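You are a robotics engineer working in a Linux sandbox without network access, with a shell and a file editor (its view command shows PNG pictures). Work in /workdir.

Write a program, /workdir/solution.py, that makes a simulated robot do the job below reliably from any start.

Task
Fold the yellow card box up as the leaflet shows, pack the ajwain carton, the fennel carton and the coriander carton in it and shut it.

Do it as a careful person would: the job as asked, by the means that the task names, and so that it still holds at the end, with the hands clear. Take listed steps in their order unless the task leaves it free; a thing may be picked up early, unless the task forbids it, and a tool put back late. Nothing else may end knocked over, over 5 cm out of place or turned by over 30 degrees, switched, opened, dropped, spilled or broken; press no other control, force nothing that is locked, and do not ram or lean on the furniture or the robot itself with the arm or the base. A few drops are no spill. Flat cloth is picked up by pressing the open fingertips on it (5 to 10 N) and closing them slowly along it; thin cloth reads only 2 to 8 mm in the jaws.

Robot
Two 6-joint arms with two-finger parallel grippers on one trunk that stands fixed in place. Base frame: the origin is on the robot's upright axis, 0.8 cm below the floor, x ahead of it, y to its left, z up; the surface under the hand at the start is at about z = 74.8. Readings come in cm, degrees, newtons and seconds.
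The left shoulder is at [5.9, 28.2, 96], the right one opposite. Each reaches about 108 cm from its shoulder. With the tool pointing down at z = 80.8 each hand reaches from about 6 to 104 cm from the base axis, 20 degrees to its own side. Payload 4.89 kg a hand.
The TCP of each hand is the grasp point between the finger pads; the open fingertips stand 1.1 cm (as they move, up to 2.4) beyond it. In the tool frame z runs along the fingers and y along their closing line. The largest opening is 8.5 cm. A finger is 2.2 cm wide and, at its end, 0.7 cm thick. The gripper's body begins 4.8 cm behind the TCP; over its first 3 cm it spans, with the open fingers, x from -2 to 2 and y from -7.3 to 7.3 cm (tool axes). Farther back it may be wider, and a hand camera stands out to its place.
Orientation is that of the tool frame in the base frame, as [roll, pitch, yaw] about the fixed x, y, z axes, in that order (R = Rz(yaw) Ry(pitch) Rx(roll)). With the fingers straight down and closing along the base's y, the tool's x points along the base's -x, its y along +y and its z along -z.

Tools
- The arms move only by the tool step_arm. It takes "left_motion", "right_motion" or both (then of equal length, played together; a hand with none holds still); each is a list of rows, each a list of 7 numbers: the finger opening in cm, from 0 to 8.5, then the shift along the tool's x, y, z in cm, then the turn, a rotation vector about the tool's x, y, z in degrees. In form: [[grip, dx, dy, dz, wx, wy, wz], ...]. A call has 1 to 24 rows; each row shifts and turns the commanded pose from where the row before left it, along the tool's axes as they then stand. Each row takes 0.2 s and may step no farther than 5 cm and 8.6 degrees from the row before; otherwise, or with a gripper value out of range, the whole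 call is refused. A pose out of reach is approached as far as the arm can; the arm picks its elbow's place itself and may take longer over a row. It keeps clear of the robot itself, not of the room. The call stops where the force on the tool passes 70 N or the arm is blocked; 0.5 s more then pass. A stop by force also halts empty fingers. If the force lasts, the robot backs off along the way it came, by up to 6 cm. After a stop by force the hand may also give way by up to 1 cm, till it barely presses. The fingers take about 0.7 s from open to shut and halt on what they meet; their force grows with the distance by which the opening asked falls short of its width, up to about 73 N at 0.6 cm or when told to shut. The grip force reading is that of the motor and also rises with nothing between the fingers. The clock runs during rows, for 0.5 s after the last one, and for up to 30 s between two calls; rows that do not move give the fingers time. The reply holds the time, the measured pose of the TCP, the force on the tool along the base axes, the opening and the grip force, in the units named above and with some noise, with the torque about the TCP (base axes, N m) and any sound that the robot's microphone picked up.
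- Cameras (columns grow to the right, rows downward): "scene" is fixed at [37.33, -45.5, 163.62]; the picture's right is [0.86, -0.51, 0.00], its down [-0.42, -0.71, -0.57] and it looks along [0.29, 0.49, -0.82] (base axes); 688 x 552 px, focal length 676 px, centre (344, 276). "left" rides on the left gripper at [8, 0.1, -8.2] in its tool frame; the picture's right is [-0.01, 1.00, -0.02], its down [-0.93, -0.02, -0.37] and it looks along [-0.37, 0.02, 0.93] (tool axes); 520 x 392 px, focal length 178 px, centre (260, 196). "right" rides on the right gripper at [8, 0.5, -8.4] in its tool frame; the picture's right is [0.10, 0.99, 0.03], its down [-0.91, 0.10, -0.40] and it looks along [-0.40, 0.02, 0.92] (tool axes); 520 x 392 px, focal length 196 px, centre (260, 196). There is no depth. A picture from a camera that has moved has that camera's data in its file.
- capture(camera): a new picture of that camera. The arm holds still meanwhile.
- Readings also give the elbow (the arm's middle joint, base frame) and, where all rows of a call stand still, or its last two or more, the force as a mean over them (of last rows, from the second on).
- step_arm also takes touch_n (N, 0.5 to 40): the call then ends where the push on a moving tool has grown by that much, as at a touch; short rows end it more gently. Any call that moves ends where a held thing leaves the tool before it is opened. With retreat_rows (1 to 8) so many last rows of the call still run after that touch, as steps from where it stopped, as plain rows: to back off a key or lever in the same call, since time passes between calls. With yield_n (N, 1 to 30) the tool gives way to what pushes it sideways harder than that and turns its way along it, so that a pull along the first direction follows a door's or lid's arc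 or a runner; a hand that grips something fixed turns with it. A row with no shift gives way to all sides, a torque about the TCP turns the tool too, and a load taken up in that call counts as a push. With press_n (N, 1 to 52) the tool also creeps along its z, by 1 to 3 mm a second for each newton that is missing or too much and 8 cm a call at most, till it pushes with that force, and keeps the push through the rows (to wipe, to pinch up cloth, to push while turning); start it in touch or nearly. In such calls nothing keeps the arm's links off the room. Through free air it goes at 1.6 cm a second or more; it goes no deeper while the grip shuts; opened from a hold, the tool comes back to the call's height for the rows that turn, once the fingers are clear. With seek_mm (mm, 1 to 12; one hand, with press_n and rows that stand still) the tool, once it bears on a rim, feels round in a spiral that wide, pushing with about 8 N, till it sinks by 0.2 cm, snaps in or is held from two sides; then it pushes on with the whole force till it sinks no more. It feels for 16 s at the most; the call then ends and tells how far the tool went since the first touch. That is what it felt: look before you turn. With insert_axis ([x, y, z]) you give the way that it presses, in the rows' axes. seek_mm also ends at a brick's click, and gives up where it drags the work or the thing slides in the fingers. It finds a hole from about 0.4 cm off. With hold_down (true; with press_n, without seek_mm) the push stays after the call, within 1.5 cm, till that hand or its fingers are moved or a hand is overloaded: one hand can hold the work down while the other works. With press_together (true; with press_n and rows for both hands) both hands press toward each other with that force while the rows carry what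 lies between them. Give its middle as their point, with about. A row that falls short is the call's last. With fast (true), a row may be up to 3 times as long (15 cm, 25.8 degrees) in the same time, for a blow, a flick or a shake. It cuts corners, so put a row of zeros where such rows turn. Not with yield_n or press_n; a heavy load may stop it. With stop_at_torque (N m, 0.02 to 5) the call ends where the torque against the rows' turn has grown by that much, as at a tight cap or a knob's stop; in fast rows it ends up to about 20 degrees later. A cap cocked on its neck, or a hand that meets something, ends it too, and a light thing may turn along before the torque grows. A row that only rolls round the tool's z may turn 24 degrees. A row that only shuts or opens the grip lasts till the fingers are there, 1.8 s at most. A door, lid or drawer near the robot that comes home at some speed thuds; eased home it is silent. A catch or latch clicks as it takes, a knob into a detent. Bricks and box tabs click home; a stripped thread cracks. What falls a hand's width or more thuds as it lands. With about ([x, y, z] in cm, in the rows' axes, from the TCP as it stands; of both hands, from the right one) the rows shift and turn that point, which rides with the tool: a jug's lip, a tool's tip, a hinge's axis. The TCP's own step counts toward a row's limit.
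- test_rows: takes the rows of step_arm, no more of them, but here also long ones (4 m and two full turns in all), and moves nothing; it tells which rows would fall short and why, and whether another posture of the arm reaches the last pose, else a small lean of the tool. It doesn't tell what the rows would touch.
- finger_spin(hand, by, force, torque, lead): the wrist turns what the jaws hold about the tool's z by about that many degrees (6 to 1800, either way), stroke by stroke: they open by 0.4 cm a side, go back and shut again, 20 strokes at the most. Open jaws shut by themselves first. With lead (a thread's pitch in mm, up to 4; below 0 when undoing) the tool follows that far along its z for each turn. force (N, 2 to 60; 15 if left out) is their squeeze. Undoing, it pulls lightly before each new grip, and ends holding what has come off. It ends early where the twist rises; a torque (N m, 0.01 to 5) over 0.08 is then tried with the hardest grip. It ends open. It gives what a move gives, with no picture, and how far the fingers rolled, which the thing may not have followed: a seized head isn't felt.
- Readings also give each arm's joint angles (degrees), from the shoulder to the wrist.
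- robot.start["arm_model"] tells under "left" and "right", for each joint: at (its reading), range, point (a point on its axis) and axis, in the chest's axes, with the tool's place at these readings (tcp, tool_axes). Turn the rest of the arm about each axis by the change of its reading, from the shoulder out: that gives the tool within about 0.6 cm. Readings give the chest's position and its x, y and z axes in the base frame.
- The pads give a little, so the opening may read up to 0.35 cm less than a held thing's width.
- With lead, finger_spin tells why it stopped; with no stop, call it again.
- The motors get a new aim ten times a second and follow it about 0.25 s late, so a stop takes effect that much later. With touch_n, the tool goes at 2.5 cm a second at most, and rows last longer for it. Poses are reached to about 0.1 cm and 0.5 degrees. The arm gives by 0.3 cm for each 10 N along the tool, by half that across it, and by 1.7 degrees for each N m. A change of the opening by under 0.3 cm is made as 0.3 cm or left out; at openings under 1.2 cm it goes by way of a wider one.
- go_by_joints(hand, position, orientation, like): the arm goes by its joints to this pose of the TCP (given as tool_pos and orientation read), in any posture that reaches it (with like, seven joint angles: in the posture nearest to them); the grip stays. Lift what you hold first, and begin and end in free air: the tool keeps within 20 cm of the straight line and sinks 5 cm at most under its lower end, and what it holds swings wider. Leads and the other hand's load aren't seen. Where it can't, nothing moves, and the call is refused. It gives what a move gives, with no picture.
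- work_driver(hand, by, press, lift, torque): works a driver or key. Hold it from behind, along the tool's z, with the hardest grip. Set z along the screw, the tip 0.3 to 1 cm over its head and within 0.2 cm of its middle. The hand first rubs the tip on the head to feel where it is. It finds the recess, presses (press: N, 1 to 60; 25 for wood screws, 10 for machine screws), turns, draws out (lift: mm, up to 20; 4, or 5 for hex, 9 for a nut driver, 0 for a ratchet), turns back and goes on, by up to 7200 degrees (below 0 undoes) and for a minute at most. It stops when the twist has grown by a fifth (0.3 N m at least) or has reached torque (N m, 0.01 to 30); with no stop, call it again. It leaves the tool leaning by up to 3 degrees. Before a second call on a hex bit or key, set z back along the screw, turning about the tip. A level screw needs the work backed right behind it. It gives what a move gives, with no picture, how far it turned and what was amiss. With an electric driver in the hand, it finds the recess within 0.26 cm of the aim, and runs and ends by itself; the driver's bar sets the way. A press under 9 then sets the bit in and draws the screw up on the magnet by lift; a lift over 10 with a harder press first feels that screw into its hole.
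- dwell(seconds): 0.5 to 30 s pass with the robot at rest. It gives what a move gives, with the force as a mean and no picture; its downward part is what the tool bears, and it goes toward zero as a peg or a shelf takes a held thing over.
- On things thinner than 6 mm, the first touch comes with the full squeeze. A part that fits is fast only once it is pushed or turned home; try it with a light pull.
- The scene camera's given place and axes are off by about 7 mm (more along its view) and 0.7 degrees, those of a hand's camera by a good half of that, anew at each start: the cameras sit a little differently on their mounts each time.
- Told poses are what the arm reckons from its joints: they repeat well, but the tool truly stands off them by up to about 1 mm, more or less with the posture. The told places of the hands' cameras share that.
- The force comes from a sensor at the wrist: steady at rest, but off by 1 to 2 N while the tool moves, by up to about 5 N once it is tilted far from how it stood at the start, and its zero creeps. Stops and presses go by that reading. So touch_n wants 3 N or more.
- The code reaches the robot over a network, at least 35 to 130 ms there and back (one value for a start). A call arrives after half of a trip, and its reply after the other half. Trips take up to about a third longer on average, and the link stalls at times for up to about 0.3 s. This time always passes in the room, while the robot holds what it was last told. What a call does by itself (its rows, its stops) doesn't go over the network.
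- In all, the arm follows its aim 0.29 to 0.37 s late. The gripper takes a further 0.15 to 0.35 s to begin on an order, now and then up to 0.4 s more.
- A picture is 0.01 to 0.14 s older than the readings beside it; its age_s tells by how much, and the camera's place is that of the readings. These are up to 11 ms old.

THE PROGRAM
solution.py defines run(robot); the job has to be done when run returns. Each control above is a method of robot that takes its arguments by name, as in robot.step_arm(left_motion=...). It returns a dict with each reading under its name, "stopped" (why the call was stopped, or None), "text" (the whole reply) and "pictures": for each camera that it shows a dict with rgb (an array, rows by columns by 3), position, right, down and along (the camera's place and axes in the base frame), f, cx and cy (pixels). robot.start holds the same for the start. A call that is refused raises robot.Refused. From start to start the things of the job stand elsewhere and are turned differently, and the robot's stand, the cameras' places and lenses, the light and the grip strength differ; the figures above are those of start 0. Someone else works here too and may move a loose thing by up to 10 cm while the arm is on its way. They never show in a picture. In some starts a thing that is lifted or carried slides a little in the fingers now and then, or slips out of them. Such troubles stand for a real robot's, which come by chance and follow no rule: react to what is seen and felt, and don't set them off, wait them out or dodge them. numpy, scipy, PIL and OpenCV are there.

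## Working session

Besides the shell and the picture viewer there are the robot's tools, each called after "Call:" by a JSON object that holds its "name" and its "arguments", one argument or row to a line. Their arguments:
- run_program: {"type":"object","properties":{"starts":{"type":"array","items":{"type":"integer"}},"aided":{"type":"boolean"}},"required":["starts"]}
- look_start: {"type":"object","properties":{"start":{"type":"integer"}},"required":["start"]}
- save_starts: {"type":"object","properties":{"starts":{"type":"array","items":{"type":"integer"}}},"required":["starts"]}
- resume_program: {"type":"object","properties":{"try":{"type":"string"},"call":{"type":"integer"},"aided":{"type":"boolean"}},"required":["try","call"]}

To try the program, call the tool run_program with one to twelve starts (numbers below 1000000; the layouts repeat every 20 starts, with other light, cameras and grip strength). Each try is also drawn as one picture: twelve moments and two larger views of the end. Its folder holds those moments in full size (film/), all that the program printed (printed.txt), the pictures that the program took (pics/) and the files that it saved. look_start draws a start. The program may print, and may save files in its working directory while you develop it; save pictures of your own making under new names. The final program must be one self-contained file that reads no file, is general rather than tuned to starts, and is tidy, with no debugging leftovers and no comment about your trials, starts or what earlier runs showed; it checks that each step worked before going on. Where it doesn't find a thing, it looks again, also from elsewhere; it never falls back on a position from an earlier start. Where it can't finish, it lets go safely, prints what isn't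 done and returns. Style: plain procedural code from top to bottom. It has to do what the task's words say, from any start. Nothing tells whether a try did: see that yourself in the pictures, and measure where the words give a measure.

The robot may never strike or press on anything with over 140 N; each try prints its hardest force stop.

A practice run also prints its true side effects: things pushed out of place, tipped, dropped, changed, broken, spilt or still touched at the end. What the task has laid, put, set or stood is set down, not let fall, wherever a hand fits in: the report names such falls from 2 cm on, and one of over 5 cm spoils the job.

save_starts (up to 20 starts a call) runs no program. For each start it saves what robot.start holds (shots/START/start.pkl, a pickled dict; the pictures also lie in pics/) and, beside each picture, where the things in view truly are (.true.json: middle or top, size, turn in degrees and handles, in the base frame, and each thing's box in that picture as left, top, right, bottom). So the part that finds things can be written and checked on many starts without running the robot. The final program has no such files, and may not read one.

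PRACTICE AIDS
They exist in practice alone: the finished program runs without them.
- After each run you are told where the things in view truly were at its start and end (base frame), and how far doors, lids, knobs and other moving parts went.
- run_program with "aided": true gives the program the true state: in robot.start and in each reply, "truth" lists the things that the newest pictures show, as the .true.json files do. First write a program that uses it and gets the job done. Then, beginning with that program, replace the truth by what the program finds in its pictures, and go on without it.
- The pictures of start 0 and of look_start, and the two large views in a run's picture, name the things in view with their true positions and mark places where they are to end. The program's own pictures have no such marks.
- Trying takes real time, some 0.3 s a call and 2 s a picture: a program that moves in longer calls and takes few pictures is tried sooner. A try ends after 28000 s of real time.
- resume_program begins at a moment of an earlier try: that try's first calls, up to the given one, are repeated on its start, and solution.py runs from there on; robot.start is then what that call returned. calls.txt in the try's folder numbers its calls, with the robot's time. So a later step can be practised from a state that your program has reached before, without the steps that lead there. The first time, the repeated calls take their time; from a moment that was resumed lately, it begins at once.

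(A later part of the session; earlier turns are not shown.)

```bash
cd /workdir && cat dev/m.py
```

```text
import re

import numpy as np
import cv2
from scipy.spatial.transform import Rotation

HANDS = {"left": 1, "right": -1}
DOWN = np.diag([-1.0, 1.0, -1.0])
UP = np.array([0.0, 0.0, 1.0])
S = {}


def vec(*v):
    return np.array(v, float)


def sind(a):
    return np.sin(np.radians(a))


def cosd(a):
    return np.cos(np.radians(a))


def turned(degrees):
    """Places and directions on the table are complex numbers, x + iy."""
    return np.exp(1j * np.radians(degrees))


def rot(degrees):
    return Rotation.from_rotvec(np.radians(degrees)).as_matrix()


def turn_between(a, b):
    return np.degrees(Rotation.from_matrix(a.T @ b).as_rotvec())


def aim(spin, lean_x=0.0, lean_y=0.0):
    """Tool axes: fingers down, spun about the upright, the wrist leaning toward +x and +y."""
    return rot(vec(-lean_y, lean_x, 0)) @ rot(UP * spin) @ DOWN


def aim_of(axes):
    swing = np.cross(UP, -axes[:, 2])
    size = np.linalg.norm(swing)
    swing = swing / max(size, 1e-9) * np.degrees(np.arctan2(size, -axes[2, 2]))
    twist = rot(swing).T @ axes @ DOWN
    return vec(np.degrees(np.arctan2(twist[1, 0], twist[0, 0])), swing[1], -swing[0])


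def tip_length(grip):
    return np.interp(grip, [0, 1, 2, 3, 4, 5, 6, 7, 8.5], [2.37, 2.4, 2.38, 2.32, 2.22, 2.06, 1.86, 1.6, 1.07])


def measured(hand):
    r = S["reply"]
    return vec(*r[hand + "_tool_pos"]), Rotation.from_euler("xyz", r[hand + "_orientation"], degrees=True).as_matrix()


def force(hand):
    return vec(*S["reply"][hand + "_ft_force"])


def begin(robot):
    S.update(robot=robot, reply=robot.start, events="", mount=dict.fromkeys(MOUNT, 0.0),
             cartons={}, felt={}, blocked=[], carrier=None, crease=None)
    S["pose"] = {h: (*measured(h), opening(h)) for h in HANDS}
    if "arm_model" not in robot.start: return  # DEV
    S["shoulder"] = {h: vec(*robot.start["chest position"]) + robot.start["arm_model"][h]["point"][0] for h in HANDS}


def steps(hand, waypoints, stride):
    start, out = S["pose"][hand], []
    for end in waypoints:
        a, b = aim_of(start[1]), aim_of(end[1])
        n = int(max(1, np.ceil(np.linalg.norm(end[0] - start[0]) / stride - 1e-6), np.ceil(np.linalg.norm(b - a) / 8.4 - 1e-6)))
        while True:
            axes = [aim(*(a + (b - a) * k / n)) for k in range(n + 1)]
            if max(np.linalg.norm(turn_between(p, q)) for p, q in zip(axes, axes[1:])) < 8.55:
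                break
            n += 1
        out += [(start[0] + (end[0] - start[0]) * k / n, axes[k], end[2]) for k in range(1, n + 1)]
        start = end
    return out


def opening(hand):
    return float(np.clip(S["reply"][hand + "_opening"], 0, 8.5))


def hand_spheres(pose):
    """Balls (centre and radius) that cover a hand: first its two fingers, then knuckles, body, camera and wrist."""
    p, axes, grip = pose
    tip = tip_length(grip)
    finger = [(grip / 2 + 0.4, tip - 0.8, 1.35), (grip / 2 + 0.6, tip - 2.7, 1.5), (grip / 2 + 1.8, tip - 4.8, 1.9),
              (grip / 4 + 3.8, tip / 2 - 6, 1.6), (5.8, -7.5, 1.5), (grip / 4 + 1, -5, 2)]
    balls = vec(*[(0, side * y, z, r) for y, z, r in finger for side in (1, -1)], (0, 0, -9.5, 4.2), (0, 0, -14, 4.2),
                (0, 0, -19, 4.2), (0, 0, -24, 6), (8.3, 0, -9.3, 2.8), (-5, 0, -9, 1.8))
    return np.c_[p + balls[:, :3] @ axes.T, balls[:, 3]]


def clearance(pose):
    """How far the gripper's knuckles, camera and wrist stay above the table."""
    balls = hand_spheres(pose)[8:]
    return (balls[:, 2] - balls[:, 3]).min() - S["origin"][2]


def move(paths, stride=4.8, **options):
    """Takes the hands through their waypoints (TCP, axes, opening); returns why it stopped, if it did."""
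    for _ in range(60):
        tracks = {h: steps(h, w, stride) for h, w in paths.items() if w}
        if not tracks:
            return None
        for track in tracks.values():
            if min(map(clearance, track)) < 0.5:
                raise RuntimeError("a hand would come too near the table")
        n = min(24, max(map(len, tracks.values())))
        rows = {}
        for h, track in tracks.items():
            track += [track[-1]] * (n - len(track))
            rows[h + "_motion"] = [[float(v) for v in (b[2], *(a[1].T @ (b[0] - a[0])), *turn_between(a[1], b[1]))]
                                   for a, b in zip([S["pose"][h]] + track, track[:n])]
        S["reply"] = S["robot"].step_arm(**rows, **options)
        S["events"] += S["reply"]["text"]
        sounds()  # DEV
        short = re.search(r"out of reach.*?row (\d+).*", S["reply"]["text"])
        stop = S["reply"]["stopped"]
        if short:
            n = int(short.group(1))
            log("SHORT", short.group(0))  # DEV
        for h, track in tracks.items():
            S["pose"][h] = track[n - 1]
        if stop:
            row = re.search(r"row (\d+)", stop)
            n = int(row.group(1)) - 1 if row else n - 1
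            for h, track in tracks.items():
                S["pose"][h] = (*measured(h), track[n][2])
            if "changed by as much" not in stop:
                log("STOP", stop[:70])  # DEV
            if "held thing left" not in stop:
                return stop
        if short:
            return short.group(0)
        paths = {h: track[n:] for h, track in tracks.items()}
    return "kept stopping"


def go(paths, stride=4.8, **options):
    """A move that has to run to its end, or to a touch if one is asked for; returns whether it touched."""
    stop = move(paths, stride, **options)
    if stop and not ("touch_n" in options and "changed by as much" in stop):
        raise RuntimeError("a move was cut short: " + stop)
    return bool(stop)


def wait(seconds):
    S["reply"] = S["robot"].dwell(seconds=seconds)


def resync(hand):
    S["pose"][hand] = (*measured(hand), S["pose"][hand][2])


def world(p):
    return S["origin"] + S["axes"] @ vec(*p)


def local(p):
    return S["axes"].T @ (p - S["origin"])


def tip_pose(p, way, grip, finger=0):
    """The pose that puts the fingertips' middle (or the inner edge of finger +1 or -1) at p of the box frame."""
    axes = S["axes"] @ aim(*way)
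    return world(p) - axes @ vec(0, finger * grip / 2, tip_length(grip)), axes, grip


def tip_now(hand, finger=0):
    p, axes = measured(hand)
    grip = max(0.0, S["reply"][hand + "_opening"])
    return local(p + axes @ vec(0, finger * grip / 2, tip_length(grip)))


def shifted(hand, by, grip=None):
    p, axes, g = S["pose"][hand]
    return p + S["axes"] @ vec(*by), axes, g if grip is None else grip


def hold_down(hand, newtons, path=None):
    """Presses straight down, along the path if there is one, and keeps pressing."""
    down = S["pose"][hand][1].T @ -UP
    go({hand: path or [S["pose"][hand]] * 2}, press_n=newtons, hold_down=True, insert_axis=[float(v) for v in down])
    resync(hand)


def lift(hand, by=9.0):
    resync(hand)
    go({hand: [shifted(hand, UP * by)]})
    resync(hand)
```

```bash
cd /workdir && cat dev/s.py | head -420
```

```text
def blank_needs():
    poses = [("left", tip_pose((14.6, 0, 0), (-90, 3.2, 0), 7.5, 1)), ("left", tip_pose((14.6, 0, 8), (-90, 3.2, 0), 7.5, 1)),
             ("left", tip_pose((14.8, 5.5, 0.7), (-90, 12, 0), 4, 1)), ("left", tip_pose((15.3, 5.5, 3.8), (-90, 12, 0), 4, 1)),
             ("right", tip_pose((10.3, -12.3, 8), (90, 8, 0), 4.5)), ("right", tip_pose((6.9, -5.2, 2.3), (-52, 8, 0), 1))]
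    return poses, [-14.7, -20.5j, -9 + 28j, 13 + 28j, 14 - 13j]


def over(x, y, z, spin):
    return tip_pose((x, y, z), (spin, 0, 0), 8.5)


def resting_angles(crease):
    """The angles at which a crease, and those that bend along with it, may have come to rest."""
    if crease == "front wall":
        return [dict(zip(CREASES, (wall, top, inner))) for wall in (1, 12, 24, 35, 47) for top, inner in ((2, 1), (16, 1), (56, 1), (56, 40))]
    if crease == "lid":
        return [{"back wall": 35 + lid / 3, "lid": lid} for lid in range(1, 60, 8)] + [{"back wall": 88, "lid": lid} for lid in range(20, 96, 12)]
    return [{crease: angle} for angle in range(1, 136, 10)]


def look(paths, crease=None, expected={}):
    """Takes the hands along their paths and sees where the box is and whether the given crease stands as expected, or how else."""
    go(paths)
    shots = pictures(*paths)
    before, guess = S["box"], {**S["box"], **expected}
    others = resting_angles(crease) if crease else [{}]
    bent = [name for name in CREASES if guess[name] not in (0, 90)]
    moving = {name: 5 if name in expected else 3 for name in bent if name in (*expected, "back wall", "lid")}
    moving.update(dict.fromkeys(others[0], 5))
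    loose = {**dict.fromkeys(bent, 2), **moving}
    if crease:
        spreads = {"x": 1, "y": 1, "yaw": 3, **loose}
        likely = best_fit(shots, [guess], spreads)
        other = best_fit(shots, [{**before, **angles} for angles in others], spreads)
        log("  scan", crease, *[f"{[round(s[k]) for k in others[0]]}:{evidence(shots, s):.0f}" for s in (likely, other)])  # DEV
        differs = abs(sum(other[name] - likely[name] for name in others[0])) > 12
        if differs and evidence(shots, other) > evidence(shots, likely) + 8:
            guess, likely = before, other
        guess = {**guess, **{key: likely[key] for key in ("x", "y", "yaw", *moving)}}
    set_box(guess)
    if not locate_box(shots, loose):
        set_box(before)
        raise RuntimeError("the box does not look as it should")
    S["box"].update({name: guess[name] for name in CREASES if name not in moving})
    scan(shots, moving)  # DEV


def take_hold(hand, x, y, lean, newtons):
    """Presses the box's floor onto the table with the fingertips, unless the hand does so already."""
    side = HANDS[hand]
    if np.linalg.norm(tip_now(hand) - (x, y, 0.8)) < 1.5 and force(hand)[2] > 10:
        return
    for low in HANDS:
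        if tip_now(low)[2] < 2:
            lift(low, 3 if low == hand else 9)
    at = lambda z: tip_pose((x, y, z), (-90 * side, 0, lean * side), 3)
    go({hand: [at(min(9, tip_now(hand)[2])), at(2.5), at(1.2)]})
    hold_down(hand, newtons)


def study_blank():
    """Looks at the blank closely from three sides, which tells both its place and how the cameras sit."""
    shots = []
    for spin in (70, 0, -90):
        go({"left": [over(0, 22, 16, spin)], "right": [over(0, -12, 14, -spin)]})
        shots += pictures(*HANDS)
    before = S["box"]
    if not locate_box(shots[-2:]) or abs(place(S["box"]) - place(before)) > 1 or not locate_box(shots, MOUNT):
        raise RuntimeError("the blank is not where it was")


def lay_out():
    place_blank()
    study_blank()


def outer_finger(hinge, out, spin, lean, grip):
    """Which finger is the outer one at a panel, and the poses that put its tip so far out from the crease and so high."""
    finger = np.sign(aim(spin)[:, 1] @ out)
    return finger, lambda r, z, more=0: tip_pose(hinge + out * r + UP * z, (spin, *((lean + more) * out[:2])), grip, finger)


def lift_edge(hand, hinge, out, length, spin, scoop, bites):
    """Raises a flat panel with a pad pressed against its edge. On the way the pad leans back by scoop; bites tells
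    how far in it presses at each angle."""
    finger, at = outer_finger(hinge, out, spin, 3.2, 7.5)
    go({hand: [at(length + 0.7, z) for z in (8, 2, 0.5)]})
    go({hand: [at(length + 0.7, -0.8)]}, 0.2, touch_n=3)
    z = tip_now(hand, finger)[2] - hinge[2]
    rep("table", hand, finger)  # DEV
    go({hand: [at(length, z - 0.05), at(length - bites[0], z - 0.08)]}, 0.3)
    rep("edge", hand, finger)  # DEV
    length = (tip_now(hand, finger) - hinge) @ out
    go({hand: [at((length - bite) * cosd(a), z + (length - bite) * sind(a), min(1.5 * a, scoop)) for a, bite in bites.items()]})
    rep("lifted", hand, finger)  # DEV


def raise_side(name, sign):
    out = vec(sign, 0, 0)
    take_hold("right", -1.3 * sign, -1.5, 32, 48)
    look({"left": [over(sign * 6, 11, 14, -90)]})
    lift_edge("left", vec(sign * 9.15, 0, 0.15), out, 4.8, -90, 10, dict.fromkeys((0, 4, 10, 18, 27, 36, 45, 54, 62), 0.75))
    away = [shifted("left", out * 0.8 + UP), shifted("left", out * 2.3 + UP), shifted("left", out * 2 + UP * 5)]
    look({"left": away + [over(sign * 6, 11, 13, -90), over(sign * -5, 10, 12, -90)]}, name, {name: 25})


def bend_side(name, sign):
    """Gets a finger under a raised side and bends it well past upright, so that it springs back to about there."""
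    height = 4.8
    take_hold("right", -1.3 * sign, -1.5, 32, 48)
    finger, at = outer_finger(vec(sign * 9.3, 5.5, 0.15), vec(sign, 0, 0), -90, 12, 4)
    under = [at(height + r, z) for r, z in ((0, 8), (1.2, 4.6), (1.2, 2.8), (0.9, 1.8), (0.7, 0.5), (0.2, 0.5))]
    by_edge = [at(height * cosd(a) - 0.3, height * sind(a) - 1.4) for a in range(28, 85, 10)]
    by_face = [at(3.7 * cosd(a) + 0.15 * sind(a), 3.7 * sind(a) - 0.15 * cosd(a)) for a in (88, 98, 108, 118, 128, 136, 143)]
    go({"left": under + by_edge + by_face})
    wait(3)
    rep("over", "left", finger)  # DEV
    back = [at(3.9 * cosd(a), 3.9 * sind(a) + 0.15) for a in (122, 102, 82)]
    look({"left": back + [at(1.8, height), at(1.8, 8), over(sign * 4, 9, 14, -90)]}, name, {name: 77})


def fold_sides():
    for name, sign in (("near side", -1), ("far side", 1)):
        insist(name, 11, raise_side, sign)
        insist(name, 68, bend_side, sign)


def insist(name, least, fold, *how):
    """Folds a crease, again if need be, till it is seen to stand at least that far."""
    for _ in range(4):
        if S["box"][name] < least:
            S["crease"] = name
            fold(name, *how)
    if S["box"][name] < least:
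        raise RuntimeError(f"the {name} does not stay folded")


def hold_for(worker):
    """Has the other hand hold the box down, from the far end, while this one works at its own end."""
    holder, end = ("right", 1) if worker == "left" else ("left", -1)
    if tip_now(holder)[2] > 2:
        if tip_now(worker)[2] < 2:
            lift(worker)
        look({worker: [over(3, 13 * end, 12, -90 * end)], holder: [tip_pose((0, -8 * end, 12), (90 * end, 0, -32 * end), 5)]})
        take_hold(holder, 0, -2 * end, 32, 44)
        look({worker: [over(3, 13 * end, 12, -90 * end)]})


def fold_ear(name, sign, end):
    """Takes an ear between the fingers and twists it about its crease."""
    hand, lean = "left" if end > 0 else "right", sign * 8

    def at(a, height, grip):
        p = vec(sign * 9.15, end * 8.32, 0.15) + rot(vec(0, lean, 0)) @ vec(-sign * 4 * sind(a), end * 4 * cosd(a), height)
        return tip_pose(p, (sign * end * (a - 90), lean, 0), grip)

    hold_for(hand)
    start = S["box"][name]
    go({hand: [at(start, 8, 4.5), at(start, 5, 4.5), at(start, 2.2, 4.5), at(start, 2.2, 0.6)]})
    go({hand: [at(a, 2.2, 0.6) for a in np.linspace(start, 140, 19)[1:]]})
    rep("twisted", hand)  # DEV
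    back = [at(a, 2.2, 0.6) for a in np.linspace(132, 80, 8)] + [at(80, 2.2, 3), at(80, 8, 3)]
    look({hand: back + [over(sign * 3 + 3, end * 13, 13, 0)]}, name, {name: 70})


def fold_ears():
    for end, word in ((1, "back"), (-1, "front")):
        insist(f"far {word} ear", 55, fold_ear, 1, end)
        insist(f"near {word} ear", 55, fold_ear, -1, end)


def slope(angle):
    """The direction at that angle above the box's y axis."""
    return vec(0, cosd(angle), sind(angle))


def fold_front_wall(name):
    """Raises the front wall with the two panels beyond it, and starts their creases by tipping them over the ears."""
    hinge, out, length = vec(0, -8.65, 0.15), vec(0, -1, 0), 10.1
    hold_for("right")
    if S["box"][name] < 9:
        bites = {a: np.interp(a, [0, 10, 25], [0.6, 0.7, 0.85]) for a in (0, 3, 7, 12, 17, 22, 28, 34, 40, 46, 52)}
        lift_edge("right", hinge, out, length, 0, 26, bites)
        _, at = outer_finger(hinge, out, 0, 16, 7.5)
        go({"right": [at(8, 9), at(11, 7)]})
        rep("off")  # DEV
    _, at = outer_finger(vec(0, 0, 0), out, 0, 12, 5.5)
    under = [at(20, 9), at(20, 3), at(19.6, 0.95), at(19, 0.95)]
    up = [at(8.35 + length * cosd(a), length * sind(a) - 1.05) for a in range(15, 95, 8)]
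    tipped = lambda a: at(8.4 - 4.1 * sind(a) + 0.15 * cosd(a), 4.95 + 4.1 * cosd(a) + 0.15 * sind(a))
    go({"right": under + up + [tipped(a) for a in (20, 40, 60, 65)]})
    rep("tipped")  # DEV
    back = [tipped(a) for a in (45, 25, 0)] + [at(11, 8.7), at(14, 7.5), at(16.5, 7), at(17, 11)]
    go({"right": back})
    lift("left")
    look({"right": [over(0, -12, 17, 0)], "left": [over(0, 15, 16, -90)]}, name, {name: 47, "wall top": 16, "near side": 74, "far side": 74})


def corner_pose(first, second, down, corner=1):
    """The pose that puts one corner of each fingertip at the two points, the fingers running about along down."""
    grip = float(np.linalg.norm(second - first))
    y = (second - first) / grip
    x = np.cross(y, down) / np.linalg.norm(np.cross(y, down))
    axes = S["axes"] @ np.column_stack([x, y, np.cross(x, y)])
    return world((first + second) / 2) - axes @ vec(1.1 * corner, 0, tip_length(grip)), axes, min(grip, 8.5)


def on_inner_wall(wall, top, inner, along=3.0):
    """A point on the outer face of the inner wall, with the three creases of the front at these angles."""
    turn = 180 - wall - top - inner
    return vec(-3.8, -8.65, 0.15) + 4.8 * slope(180 - wall) + 0.7 * slope(180 - wall - top) + along * slope(turn) + 0.15 * slope(turn + 90)


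def roll_inner_wall():
    """With the sides held upright, rolls the inner wall over the ears and pinches it against the front wall."""

    def both(p, x, lean, z=4.0):
        return corner_pose(vec(x, p[1] + 1.9, z), p + (min(x + 10.8, 0), 0, 0), slope(lean - 90))

    def swung(a):
        dip, lean = np.interp(a, [45, 90], [-15, -25]), np.interp(a, [-12, 90], [-5, -3])
        arm = np.interp(a, [-12, 20, 45, 90], [5.8, 7.7, 7.7, 5.6]) * vec(-cosd(a) * cosd(dip), -sind(a) * cosd(dip), sind(dip))
        return corner_pose(level + arm, level, rot(UP * a) @ slope(lean - 90))

    def pinched(inner, along, dip):
        p = on_inner_wall(90, 96, inner, along)
        return corner_pose(p - (p[1] + 8.85) * slope(dip) / cosd(dip), p, -UP)

    first, level = on_inner_wall(*(S["box"][crease] for crease in CREASES[:3])), on_inner_wall(87, 87, 8)
    side = lambda x, z, grip: tip_pose((x, 2.5, z), (-90, 0, 32), grip)
    go({"right": [both(first + (0, -2, 4), -11.7, 35, 8), both(first + (0, -1, 0), -11.7, 35)],
        "left": [side(10.2, 9, 5), side(10.2, 2.2, 5)]})
    go({"left": [side(9.15, 2.2, 3), side(9.15, 2.2, 0)]})
    check_grip("left", "side")
    hold_down("left", 10)
    rep("side held", "left")  # DEV
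    for part in (((50, 20, 0, -11.7), (65, 22, 2, -11.7), (76, 24, 4, -11.7), (80, 25, 5, -10.8)), ((81, 25, 5, -10), (82, 26, 5, -9.25)),
                 [(*angles, -9.25) for angles in ((88, 30, 9), (89, 37, 13), (88, 50, 13), (87, 62, 13), (87, 74, 10), (87, 87, 8))]):
        points = [(on_inner_wall(*angles), x, np.interp(sum(angles), [65, 110, 182], [35, 20, -5])) for *angles, x in part]
        go({"right": [both(p, x, lean, min(4.0, p[2] - 1.5)) for p, x, lean in points]})
        rep(part[-1], "right", 1)  # DEV
    go({"right": [swung(a) for a in np.linspace(-12, 90, 15)]})
    rep("swung", "right", 1)  # DEV
    for stage in ((8, 3, 25), (16, 3, 25), (28, 3.1, 22), (38, 3.3, 17), (46, 3.5, 11), (52, 3.8, 5), (57, 4, 0)):
        go({"right": [pinched(*stage)]})
    rep("pinched", "right", 1)  # DEV
    pinch_walls(tip_now("right")[2] + 0.3)


def pinch_walls(height):
    """Pinches the inner wall against the front wall. The hand rocks so that its inner finger keeps rubbing upward,
    which helps the tabs over the floor."""

    def rocked(phase, gap, grip):
        return tip_pose((-2.7, -8.85 + gap / 2, height), (9 * cosd(phase), 10 * sind(phase) - 6, 0), grip)

    grip = S["pose"]["right"][2]
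    go({"right": [rocked(-70, grip, grip)]})
    for phase in range(0, 3000, 90):
        grip = max(opening("right") - 0.6, 0.5)
        go({"right": [rocked(a, max(grip + 0.3, 1), grip) for a in (phase - 45, phase)]})
        if phase % 180 and opening("right") < 1.1:
            rep(f"shut {phase}", "right", 1)  # DEV
            go({"right": [shifted("right", (0, 0, 0), 4), tip_pose((-2.7, -8.3, 9), (0, 0, 0), 4)]})
            return
    raise RuntimeError("the inner wall sticks on the floor")


def pitched(p, pitch):
    """A point of the box, once that is tipped up about its front edge."""
    return vec(0, -8.8, 0) + rot(vec(pitch, 0, 0)) @ (vec(*p) - vec(0, -8.8, 0))


def wall_pose(grip, height=1.8, pitch=0):
    return tip_pose(pitched((0, -8.3, height), pitch), (0, 0, -pitch), grip)


def press_tabs():
    """Presses on the wall's top, harder each time, till the inner wall's two tabs have clicked into the floor."""
    for x, depth in ((0, 3.9), (-4, 3.5), (2, 3.2), (-1, 2.9)):
        if x:
            go({"right": [tip_pose((-2.7, -8.85 + grip / 2, z), (0, 0, 0), grip + 1) for z, grip in ((9, 2), (1.8, 2), (1.8, 1))]})
            pinch_walls(1.8)
        go({"right": [tip_pose((x, -8, z), (0, 0, 0), 0) for z in (9, 6, 5, depth)]})
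        rep("pressed")  # DEV
        go({"right": [tip_pose((x, -8, 9), (0, 0, 0), 0)]})
        if S["events"].count("click") > 1:
            return


def fold_front():
    """Folds the front wall over the ears and locks it."""
    insist("front wall", 25, fold_front_wall)
    if S["box"]["inner wall"] < 75:
        S["events"] = ""
        roll_inner_wall()
        S["box"].update(dict.fromkeys(CREASES[:3] + ["near side", "far side", "near front ear", "far front ear"], 90))
    press_tabs()
    if "click" not in S["events"]:
        raise RuntimeError("the tabs of the inner wall do not click home")
    S["crease"] = None
    resync("left")
    go({"left": [shifted("left", (0, 0, 0), 4), shifted("left", (0, 2, 8), 4)]})


def on_lid(wall, lid, along, gap=0.0):
    """A point on the lid's middle line, or that far off its outer face, with the back wall and the lid at these angles."""
    return vec(0, 8.65, 0.15) + 4.8 * slope(wall) + along * slope(wall + lid) + gap * slope(wall + lid - 90)


def lid_pose(wall, pitch, grip, along=16.3):
    lid = S["box"]["lid"]
    return world(pitched(on_lid(wall, lid, along), pitch)), S["axes"] @ aim(0, 0, 90 - wall - lid - pitch), grip


def ears_pose(y, z, pitch, lean=0):
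    return tip_pose(pitched((0, y, z), pitch), (90, 0, -pitch - lean), 8.5)


def twist_pose(name, wall, lid, angle, grip, off=0):
    """The pose that holds a wing or the flap at that angle to the lid, or stands off from there."""
    along = slope(wall + lid)
    if name == "flap":
        out = slope(wall + lid + angle)
        p, back, camera_side = on_lid(wall, lid, 16.33) + 2.7 * out, vec(sind(10), 0, 0) + out * cosd(10), vec(-1, 0, 0)
    else:
        sign = 1 if name == "far wing" else -1
        out = vec(sign, 0, 0) * cosd(angle) + slope(wall + lid + 90) * sind(angle)
        p, back, camera_side = on_lid(wall, lid, 14) + (sign * 8.7, 0, 0) + 3.7 * out, along * cosd(28) + out * sind(28), -sign * out
    y = np.cross(camera_side, back) / np.linalg.norm(np.cross(camera_side, back))
    return world(p + (off + 1.2) * back), S["axes"] @ np.column_stack([np.cross(back, y), y, -back]), grip


def tray_needs():
    twists = (("far wing", 0, 3.5), ("far wing", 25, 7), ("near wing", 0, 3.5), ("near wing", 153, 0), ("flap", 54, 8), ("flap", 108, 0))
    poses = [("left", twist_pose(name, 38, 0, angle, 6, off)) for name, angle, off in twists]
    poses += [("left", lid_pose(0, 22, 7, 24)), ("right", ears_pose(12, 8, 22)), ("right", over(3.5, 1, 13, 90))]
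    return poses, [-11 - 9j, -11 + 12j, 13 + 28j]


def check_grip(hand, what, thickness=CARD):
    if not thickness * 0.7 - 0.1 < opening(hand) < thickness + 0.4:
        raise RuntimeError(f"the {what} is not between the fingers")


def move_tray():
    """Takes the tray by its front wall and slides it to where the lid can be reached from all sides."""
    look({"right": [over(3, -10, 15, 0)], "left": [over(3, 24, 23, -20)]})
    centre, turn = best_place(tray_needs(), -1)
    log("  tray room", np.round(room_here(tray_needs()), 1), np.round(room(tray_needs(), centre, turn), 1), centre, round(np.angle(turn, deg=True)))  # DEV
    go({"right": [wall_pose(4, 8), wall_pose(4), wall_pose(0.5)]})
    rep("wall")  # DEV
    check_grip("right", "front wall", 1)
    set_box({**S["box"], "x": centre.real, "y": centre.imag, "yaw": np.angle(turn, deg=True)})
    go({"right": [wall_pose(0.5, 1.9), wall_pose(0.5)], "left": [lid_view()]}, 1.5)
    look({"left": [lid_view()]})


def fold_back_wall(name):
    """Tips the tray so that the left hand can take the lid, sweeps the back ears in, and raises the back wall by the lid."""
    move_tray()
    start = S["box"][name]
    go({"left": [tip_pose((0, 32, 22), (-20, 0, 40), 7), lid_pose(start, 22, 7, 24)]})
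    go({"right": [wall_pose(0.5, pitch=pitch) for pitch in (5, 11, 17, 22)]})
    rep("pitched")  # DEV
    go({"left": [lid_pose(start, 22, 7), lid_pose(start, 22, 0)]})
    rep("lid", "left")  # DEV
    check_grip("left", "lid")
    go({"right": [wall_pose(4, pitch=22), wall_pose(4, 8, 22), ears_pose(12, 8, 22), ears_pose(12, 1 + 4.5 * sind(start), 22)]})
    go({"right": [ears_pose(7.6, 1, 22, 8)]})
    rep("swept")  # DEV
    go({"right": [ears_pose(7.6, 0.7, pitch, 8) for pitch in (17, 11, 5, 0)],
        "left": [lid_pose(start + 22 - pitch, pitch, 0) for pitch in (17, 11, 5, 0)]})
    hold_down("right", 15)
    go({"left": [lid_pose(wall, 0, 0) for wall in np.linspace(start + 28, 62, 6)]})
    wait(2)
    rep("62", "left")  # DEV
    go({"left": [lid_pose(wall, 0, 0) for wall in (54, 46, 38, 30)]})
    lift("right", 7)
    take_hold("right", 0, 0, 25, 30)
    rep("hold")  # DEV
    go({"left": [lid_pose(wall, 0, 0) for wall in (38, 46, 54, 62, 70, 78, 85, 91)]})
    wait(5)
    rep("91", "left")  # DEV
    back = [lid_pose(wall, 0, 0) for wall in (83, 75, 67, 59, 52)] + [lid_pose(52, 0, 7), lid_pose(52, 0, 7, 24)]
    look({"left": back + [lid_view()]}, name, {name: 38, "lid": 1, "near back ear": 85, "far back ear": 85})


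def lid_view():
    return tip_pose((0, 22, 23), (-90, 0, 10), 8.5)


def fold_back():
    insist("back wall", 25, fold_back_wall)


def twist_panel(name, most, settled):
    """Takes a wing or the flap between the fingers, twists it as far as the hand can and lets the crease settle there."""
    at = lambda *how: twist_pose(name, S["box"]["back wall"], S["box"]["lid"], *how)
    take_hold("right", 0, 0, 25, 30)
    start, clear = S["box"][name], 6 if name == "flap" else 3.5
    go({"left": [at(start + 25, 6, clear + 3.5), at(start, 6, clear), at(start, 6), at(start, 0)]})
    rep("gripped", "left")  # DEV
    check_grip("left", name)
    if name == "flap":
        lift("right")
        go({"right": [tip_pose((0, -16, 14), (90, 0, -35), 5)]})
    go({"left": [at(a, 0) for a in np.linspace(start, most, 21)[1:]]})
    wait(0.5 if name == "flap" else 7)
    rep("twisted", "left")  # DEV
    back = [at(a, 0) for a in np.linspace(most - 6, settled, 9)] + [at(settled, 3.5), at(settled, 3.5, 8)]
    look({"left": back + [lid_view()]}, name, {"flap": -17, name: settled})


def fold_lid():
    if room_here(tray_needs()) < 0:
        lift("right")
        move_tray()
```

```bash
cd /workdir && cat dev/s.py | tail -n +420; cat dev/dbg.py
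```

```text
        move_tray()
        go({"right": [wall_pose(4), wall_pose(4, 9)]})
    insist("near wing", 80, twist_panel, 153, 89)
    insist("far wing", 80, twist_panel, 153, 89)
    insist("flap", 35, twist_panel, 108, 54)
    S["crease"] = None


def part_cartons(width):
    """Opens the fingers between two cartons in the box, while the other hand steadies the box by a wing."""
    between = lambda z, grip: tip_pose((0, 0.9, z), (90, 0, 0), grip)
    wing = lambda z, grip: tip_pose(on_lid(S["box"]["back wall"], S["box"]["lid"], 10, -2.4) + (-8.7, 0, z), (-90, 0, 10), grip)
    go({"left": [wing(8, 4), wing(0, 4), wing(0, 0)], "right": [between(12, 0), between(3.5, 0)]})
    rep("wing", "left")  # DEV
    if not go({"right": [between(1.3, 0)]}, 0.5, touch_n=4):
        go({"right": [between(1.3, grip) for grip in (width / 2, width - 0.6, width + 0.55)]})
    go({"right": [shifted("right", (0, 0, 0), 3), between(10, 3)], "left": [wing(0, 3), wing(8, 3), lid_view()]})


def packed(name):
    spots = (carton_outline(S["cartons"][name]) - place(S["box"])) / turned(S["box"]["yaw"])
    return abs(spots.real).max() < 9.3 and abs(spots.imag).max() < 8.3


def pack():
    """Sets the first two cartons side by side, parts them and sets the third between them."""
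    for name, sign in zip(CARTONS, (1, -1, 0)):
        if packed(name):
            continue
        width = S["cartons"][name]["width"]
        if not sign:
            part_cartons(S["felt"].get(width > 3, width))
        move_carton(name, complex(*world((sign * (width / 2 + 1.25), 0.9, 0))[:2]), S["box"]["yaw"] + 90, True)
        look({"left": [lid_view()], "right": [over(0, -2, 13, 90)]})
        if not packed(name):
            raise RuntimeError(f"the {name} carton is not in the box")


def shut_pose(wall, lid, along, gap=0.0):
    """Both fingertips on the lid's outer face, or that far off it."""
    lean = np.interp(wall + lid, [30, 60, 90, 130, 180], [66, 65, 50, 30, 20])
    p = on_lid(wall, lid, along, gap + 0.15)
    return corner_pose(p + (1.1, 0, 0), p + (7.7, 0, 0), slope(-90 - lean), -1)


def braced_pose(lid):
    """One fingertip on the lid, the other against the back wall."""
    p = on_lid(90, lid, 6, 0.15) + (1.1, 0, 0)
    return corner_pose(p, vec(1.1, 8.8, p[2] - np.sqrt(6.6 ** 2 - (8.8 - p[1]) ** 2)), -UP, -1)


def swing_lid():
    """Holds the box by its near side and swings the lid over till its wings are inside."""

    def swung(angle, along):
        bent = max(np.interp(angle, [63, 74, 85, 98, 180], [0, 2, 5, 8, 90]), lid * 1.15)
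        return shut_pose(angle - bent, bent, along)

    wall, lid = S["box"]["back wall"], S["box"]["lid"]
    side = lambda grip, off=0: tip_pose(vec(-9.15, -3.8, 3.8) + off * slope(125), (90, 0, -50), grip)
    go({"right": [side(3, 7), side(3), side(0)],
        "left": [tip_pose((0, 32, 27), (-45, 0, 20), 4), tip_pose((0, 34, 18), (-90, 0, 55), 4),
                 shut_pose(wall, lid, 21, 2.5), shut_pose(wall, lid, np.interp(wall + lid, [45, 70], [14, 8]), 2)]})
    grab("right"); rep("hold", "right")  # DEV
    check_grip("right", "side")
    go({"left": [swung(a, np.interp(a, [45, 74], [14, 8])) for a in np.linspace(wall + lid + 5, 120, 10)]})
    grab("scene"); rep("swing", "left", -1); rep("A")  # DEV
    if go({"left": [swung(a, 8 - (a - 120) / 12) for a in range(126, 145, 6)]}, touch_n=14):
        raise RuntimeError("a wing does not go in")
    rep("58", "left", -1); rep("B")  # DEV
    p = on_lid(90, 54, 6, 0.15) + (1.1, 0, 0)
    around = [corner_pose(p, p + 7.2 * (vec(cosd(a), 0, 0) + sind(a) * slope(-35)), slope(-117), -1) for a in range(15, 91, 15)]
    go({"left": around + [corner_pose(p, p + 7.2 * slope(-41), -UP, -1), braced_pose(54)]})
    rep("braced", "left", 1)  # DEV
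    go({"right": [side(2), side(2, 3), tip_pose((-9.15, -14, 7.5), (90, 0, -50), 2)]})
    rep("free", "left", -1)  # DEV


def tuck_flap():
    """Pushes the flap back over the front wall while the lid comes down, and presses the lid home."""

    def on_flap(lid, flap, down=2.6):
        return tip_pose(on_lid(90, lid, 16.33) + down * slope(90 + lid + flap) - (0, 0.05, 0.54), (0, 0, -50), 0)

    clear = S["box"]["flap"] - 35
    go({"right": [tip_pose((0, -17, 11), (0, 0, -50), 0), on_flap(67, clear, 5)], "left": [braced_pose(lid) for lid in (58, 62, 67)]})
    grab("right"); rep("67", "left", -1)  # DEV
    go({"right": [on_flap(67, flap) for flap in np.linspace(clear, 106, 9)]})
    rep("pushed", "left", -1)  # DEV
    for lid, down in ((72, 2.6), (76, 2.2), (80, 1.5)):
        go({"right": [on_flap(lid, 106, down)], "left": [braced_pose(lid)]})
        rep(lid, "left", -1)  # DEV
    go({"right": [shifted("right", (0, -7, 4))]})
    go({"left": [braced_pose(lid) for lid in (83, 86, 88, 90)]}, touch_n=20)
    rep("90", "left", -1)  # DEV


def shut_lid():
    """Swings the lid down, tucks the flap in behind the front wall and sees whether it stays there."""
    S["crease"] = "lid"
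    look({"right": [over(0, -10, 15, 0)], "left": [lid_view()]})
    if S["box"]["lid"] < 72:
        swing_lid()
        tuck_flap()
        wait(6)
        go({"left": [shifted("left", by) for by in ((0, 0.2, 0.5), (0, 1, 2), (0, 3, 8))] + [lid_view()]})
    else:
        go({"right": [over(0, -5, 11, 90)]})
        go({"right": [over(0, -5, 4.8, 90)]}, touch_n=20)
        lift("right")
    wait(5)
    look({"left": [lid_view()], "right": [over(0, -14, 14, 90)]}, "lid", {"back wall": 88, "lid": 92, "flap": 87})
    if S["box"]["back wall"] + S["box"]["lid"] < 175:
        S["box"]["flap"] = 50
        raise RuntimeError("the lid does not stay shut")


def let_go():
    """Sets down a carton that is still held, opens the hands and draws them back, the higher one first."""
    for hand in sorted(HANDS, key=lambda h: -tip_now(h)[2]):
        try:
            resync(hand)
            if S["carrier"] == hand:
                S["carrier"] = None
                move({hand: [shifted(hand, UP * (0.9 - tip_now(hand)[2]))]}, 0.5, touch_n=4)
            if tip_now(hand)[2] < 22:
                p, axes, grip = shifted(hand, (0, 0, 0), min(opening(hand) + 1.5, 8.5))
                back = p - axes[:, 2] * (8 + 12 * np.hypot(*axes[:2, 2]))
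                move({hand: [(p, axes, grip), (back, axes, grip), (back + 6 * UP, axes, grip)]})
            move({hand: [lookout(hand)]})
        except (RuntimeError, S["robot"].Refused) as trouble:
            print(f"The {hand} hand can't draw back: {trouble}.")


def review(angle):
    """Finds the box anew, with the cameras turned by that angle, and sees how the crease in work has come to stand."""
    if S["crease"] != "lid":
        seek_box()
    if S["crease"]:
        look({"right": [over(0, -12, 17, angle)], "left": [tip_pose((0, 22, 23), (angle - 90, 0, 10), 8.5)]}, S["crease"])
        if S["box"]["front wall"] < 9 and room_here(blank_needs()) < 0:
            place_blank()


def attempt(words, job):
    """Does a part of the job; after a mishap it lets go, looks again and takes it up from there. Returns whether it got done."""
    for tries in range(4):
        try:
            if tries:
                review(35 * (tries - 1))
            job()
            return True
        except (RuntimeError, ValueError, S["robot"].Refused) as trouble:
            failed(trouble)  # DEV
            print(f"While trying to {words}: {trouble}.")
            let_go()
    return False


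def run(robot):
    begin(robot)
    jobs = {"find the things": survey, "bring the blank within reach": lay_out, "fold the sides": fold_sides,
            "fold the ears": fold_ears, "fold the front wall": fold_front, "fold the back wall": fold_back,
            "fold the wings and the flap": fold_lid, "pack the cartons": pack, "shut the lid": shut_lid}
    for k, words in enumerate(jobs):
        if skip(k + 1, words): continue  # DEV
        if not attempt(words, jobs[words]):
            print("Not done:", ", ".join(list(jobs)[k:]) + ".")
            log("FAIL")  # DEV
            return
    if finish(): return  # DEV
    let_go()
    print("The box is folded, packed and shut.")


import pickle,traceback,base64,time
np.set_printoptions(suppress=True,linewidth=200,precision=2)
D=dict(n=0,T={},last={},raw=[])
NAMES={'far side':'right side','near side':'left side','flap':'lid flap','far wing':'right lid wing','near wing':'left lid wing'}
def tname(k): return NAMES.get(k,k.replace('far','right').replace('near','left'))
def ab(k): return {'far wing':'fW','near wing':'nW'}.get(k,''.join(w[0] for w in k.split()))
def log(*a):
    with open('log.txt','a') as f: print(*a,file=f)
def truth(r):
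    t=r.get('truth') or []
    if isinstance(t,dict): t=t['things']
    D['last']={x['name'].replace('yellow card box','').strip() or 'box':x for x in t}; D['T'].update(D['last'])
def tpose():
    T=D['last']; M={'left side':(-9.15,0),'right side':(9.15,0),'front wall':(0,-8.65),'back wall':(0,8.65)}
    if 'box' not in T: return None
    b=T['box']
    if sum(k in T for k in M)<2: return vec(*b['centre'][:2],b['centre'][2]-.15,b['yaw'])
    P=np.array([complex(*M[k]) for k in M if k in T]+[0]); Q=np.array([complex(*T[k]['pivot'][:2]) for k in M if k in T]+[complex(*b['centre'][:2])])
    a=np.angle(((Q-Q.mean())*np.conj(P-P.mean())).sum()); c=Q.mean()-P.mean()*np.exp(1j*a)
    return vec(c.real,c.imag,(sum(b['foot_top_z'])+b['centre'][2]-.45)/3,np.degrees(a))
def off():
    p=tpose()
    if p is None: return ''
    e=local(p[:3]); return f"| {e[0]:.1f} {e[1]:.1f} {(p[3]-S['box']['yaw']+180)%360-180:.1f}"+(f" TILT{D['last']['box']['tilt']}" if D['last']['box']['tilt'] else '')
def ang():
    T=D['last']; new={k:T[tname(k)]['now'] for k in CREASES if tname(k) in T}; old=D.setdefault('ang',{})
    s=' '.join(f"{ab(k)}={v:.0f}" for k,v in new.items() if abs(v-old.get(k,0))>2); old.update({k:v for k,v in new.items() if abs(v-old.get(k,0))>2}); return s
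def rep(tag,h='right',finger=0):
    log(f"{S['reply']['time']:.0f}",tag,h[0],' '.join(f'{v:.2f}' for v in tip_now(h,finger)),f"g{S['reply'][h+'_opening']:.1f}",'F'+','.join(f'{v:.0f}' for v in S['axes'].T@force(h)),ang(),off())
def grab(c):
    r=S['robot'].capture(camera=c); truth(r); return r['pictures'][c]
def sounds():
    truth(S['reply'])
    s=[l for l in S['reply']['text'].split('\n') if not l.startswith(('left_','right_','chest','time','stop','left joints','right joints'))]
    if s: log('TEXT',[l[:110] for l in s])
def note(shots,before,after,loose):
    D['n']+=1
    pickle.dump(dict(shots=[{k:(v.astype(np.float16) if k=='rgb' else v) for k,v in s.items() if k not in CHANNELS} for s in shots],before=before,after=dict(after),loose=loose,T=D['T'],pose=tpose(),S={k:v for k,v in S.items() if k not in('robot','reply','events')}),open(f"look{D['n']:03d}.pkl",'wb'))
    a=f"{S['reply']['time']:.0f} look{D['n']} {after['thing']} a{agreement(shots,after):.2f} at {after['x']:.1f},{after['y']:.1f},{after['yaw']:.0f}"
    if after['thing']=='box':
        p=tpose()
        if p is not None: a+=f" err {after['x']-p[0]:.1f} {after['y']-p[1]:.1f} {after['z']-p[2]:.1f} {(after['yaw']-p[3]+180)%360-180:.1f}"
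        log(a,*[f"{ab(k)}{after[k]:.0f}/{D['T'].get(tname(k),{}).get('now',-1):.0f}" for k in loose if k in CREASES and loose[k]>4])
    else:
        u=D['T'].get(after['thing']+' carton')
        log(a,f"w{after['width']:.2f}",*([f"err {after['x']-u['centre'][0]:.1f} {after['y']-u['centre'][1]:.1f} {(after['yaw']-u['yaw']+90)%180-90:.0f} w{u['size'][1]} tilt{u['tilt']}"] if u else []))
def scan(shots,expected):
    for k in expected:
        t=D['last'].get(tname(k))
        if t and abs(t['now']-S['box'][k])>10: log('  WRONG',k,round(S['box'][k]),t['now'])


def save(k): pickle.dump((k,{k:v for k,v in S.items() if k not in('robot','reply','events')}),open(f'state{k}.pkl','wb'))
def skip(k,name):
    if RESUME:
        first,st=pickle.loads(base64.b64decode(RESUME)); st.pop('pose')
        if k<first: return True
        if k==first: S.update(st)
    if k>LAST: return True
    log(f"== {k} {name} t={S['reply']['time']}"); save(k)
def failed(e):
    log('AGAIN',repr(e)[:200],[f'{f.name}:{f.lineno}' for f in traceback.extract_tb(e.__traceback__)][1:]); rep('end','left'); rep('end'); [grab(c) for c in ('left','right','scene')]
def finish():
    log(f"== done t={S['reply']['time']}"); save(LAST+1); grab('scene'); D['ang']={}; log(ang()); return LAST<9
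```

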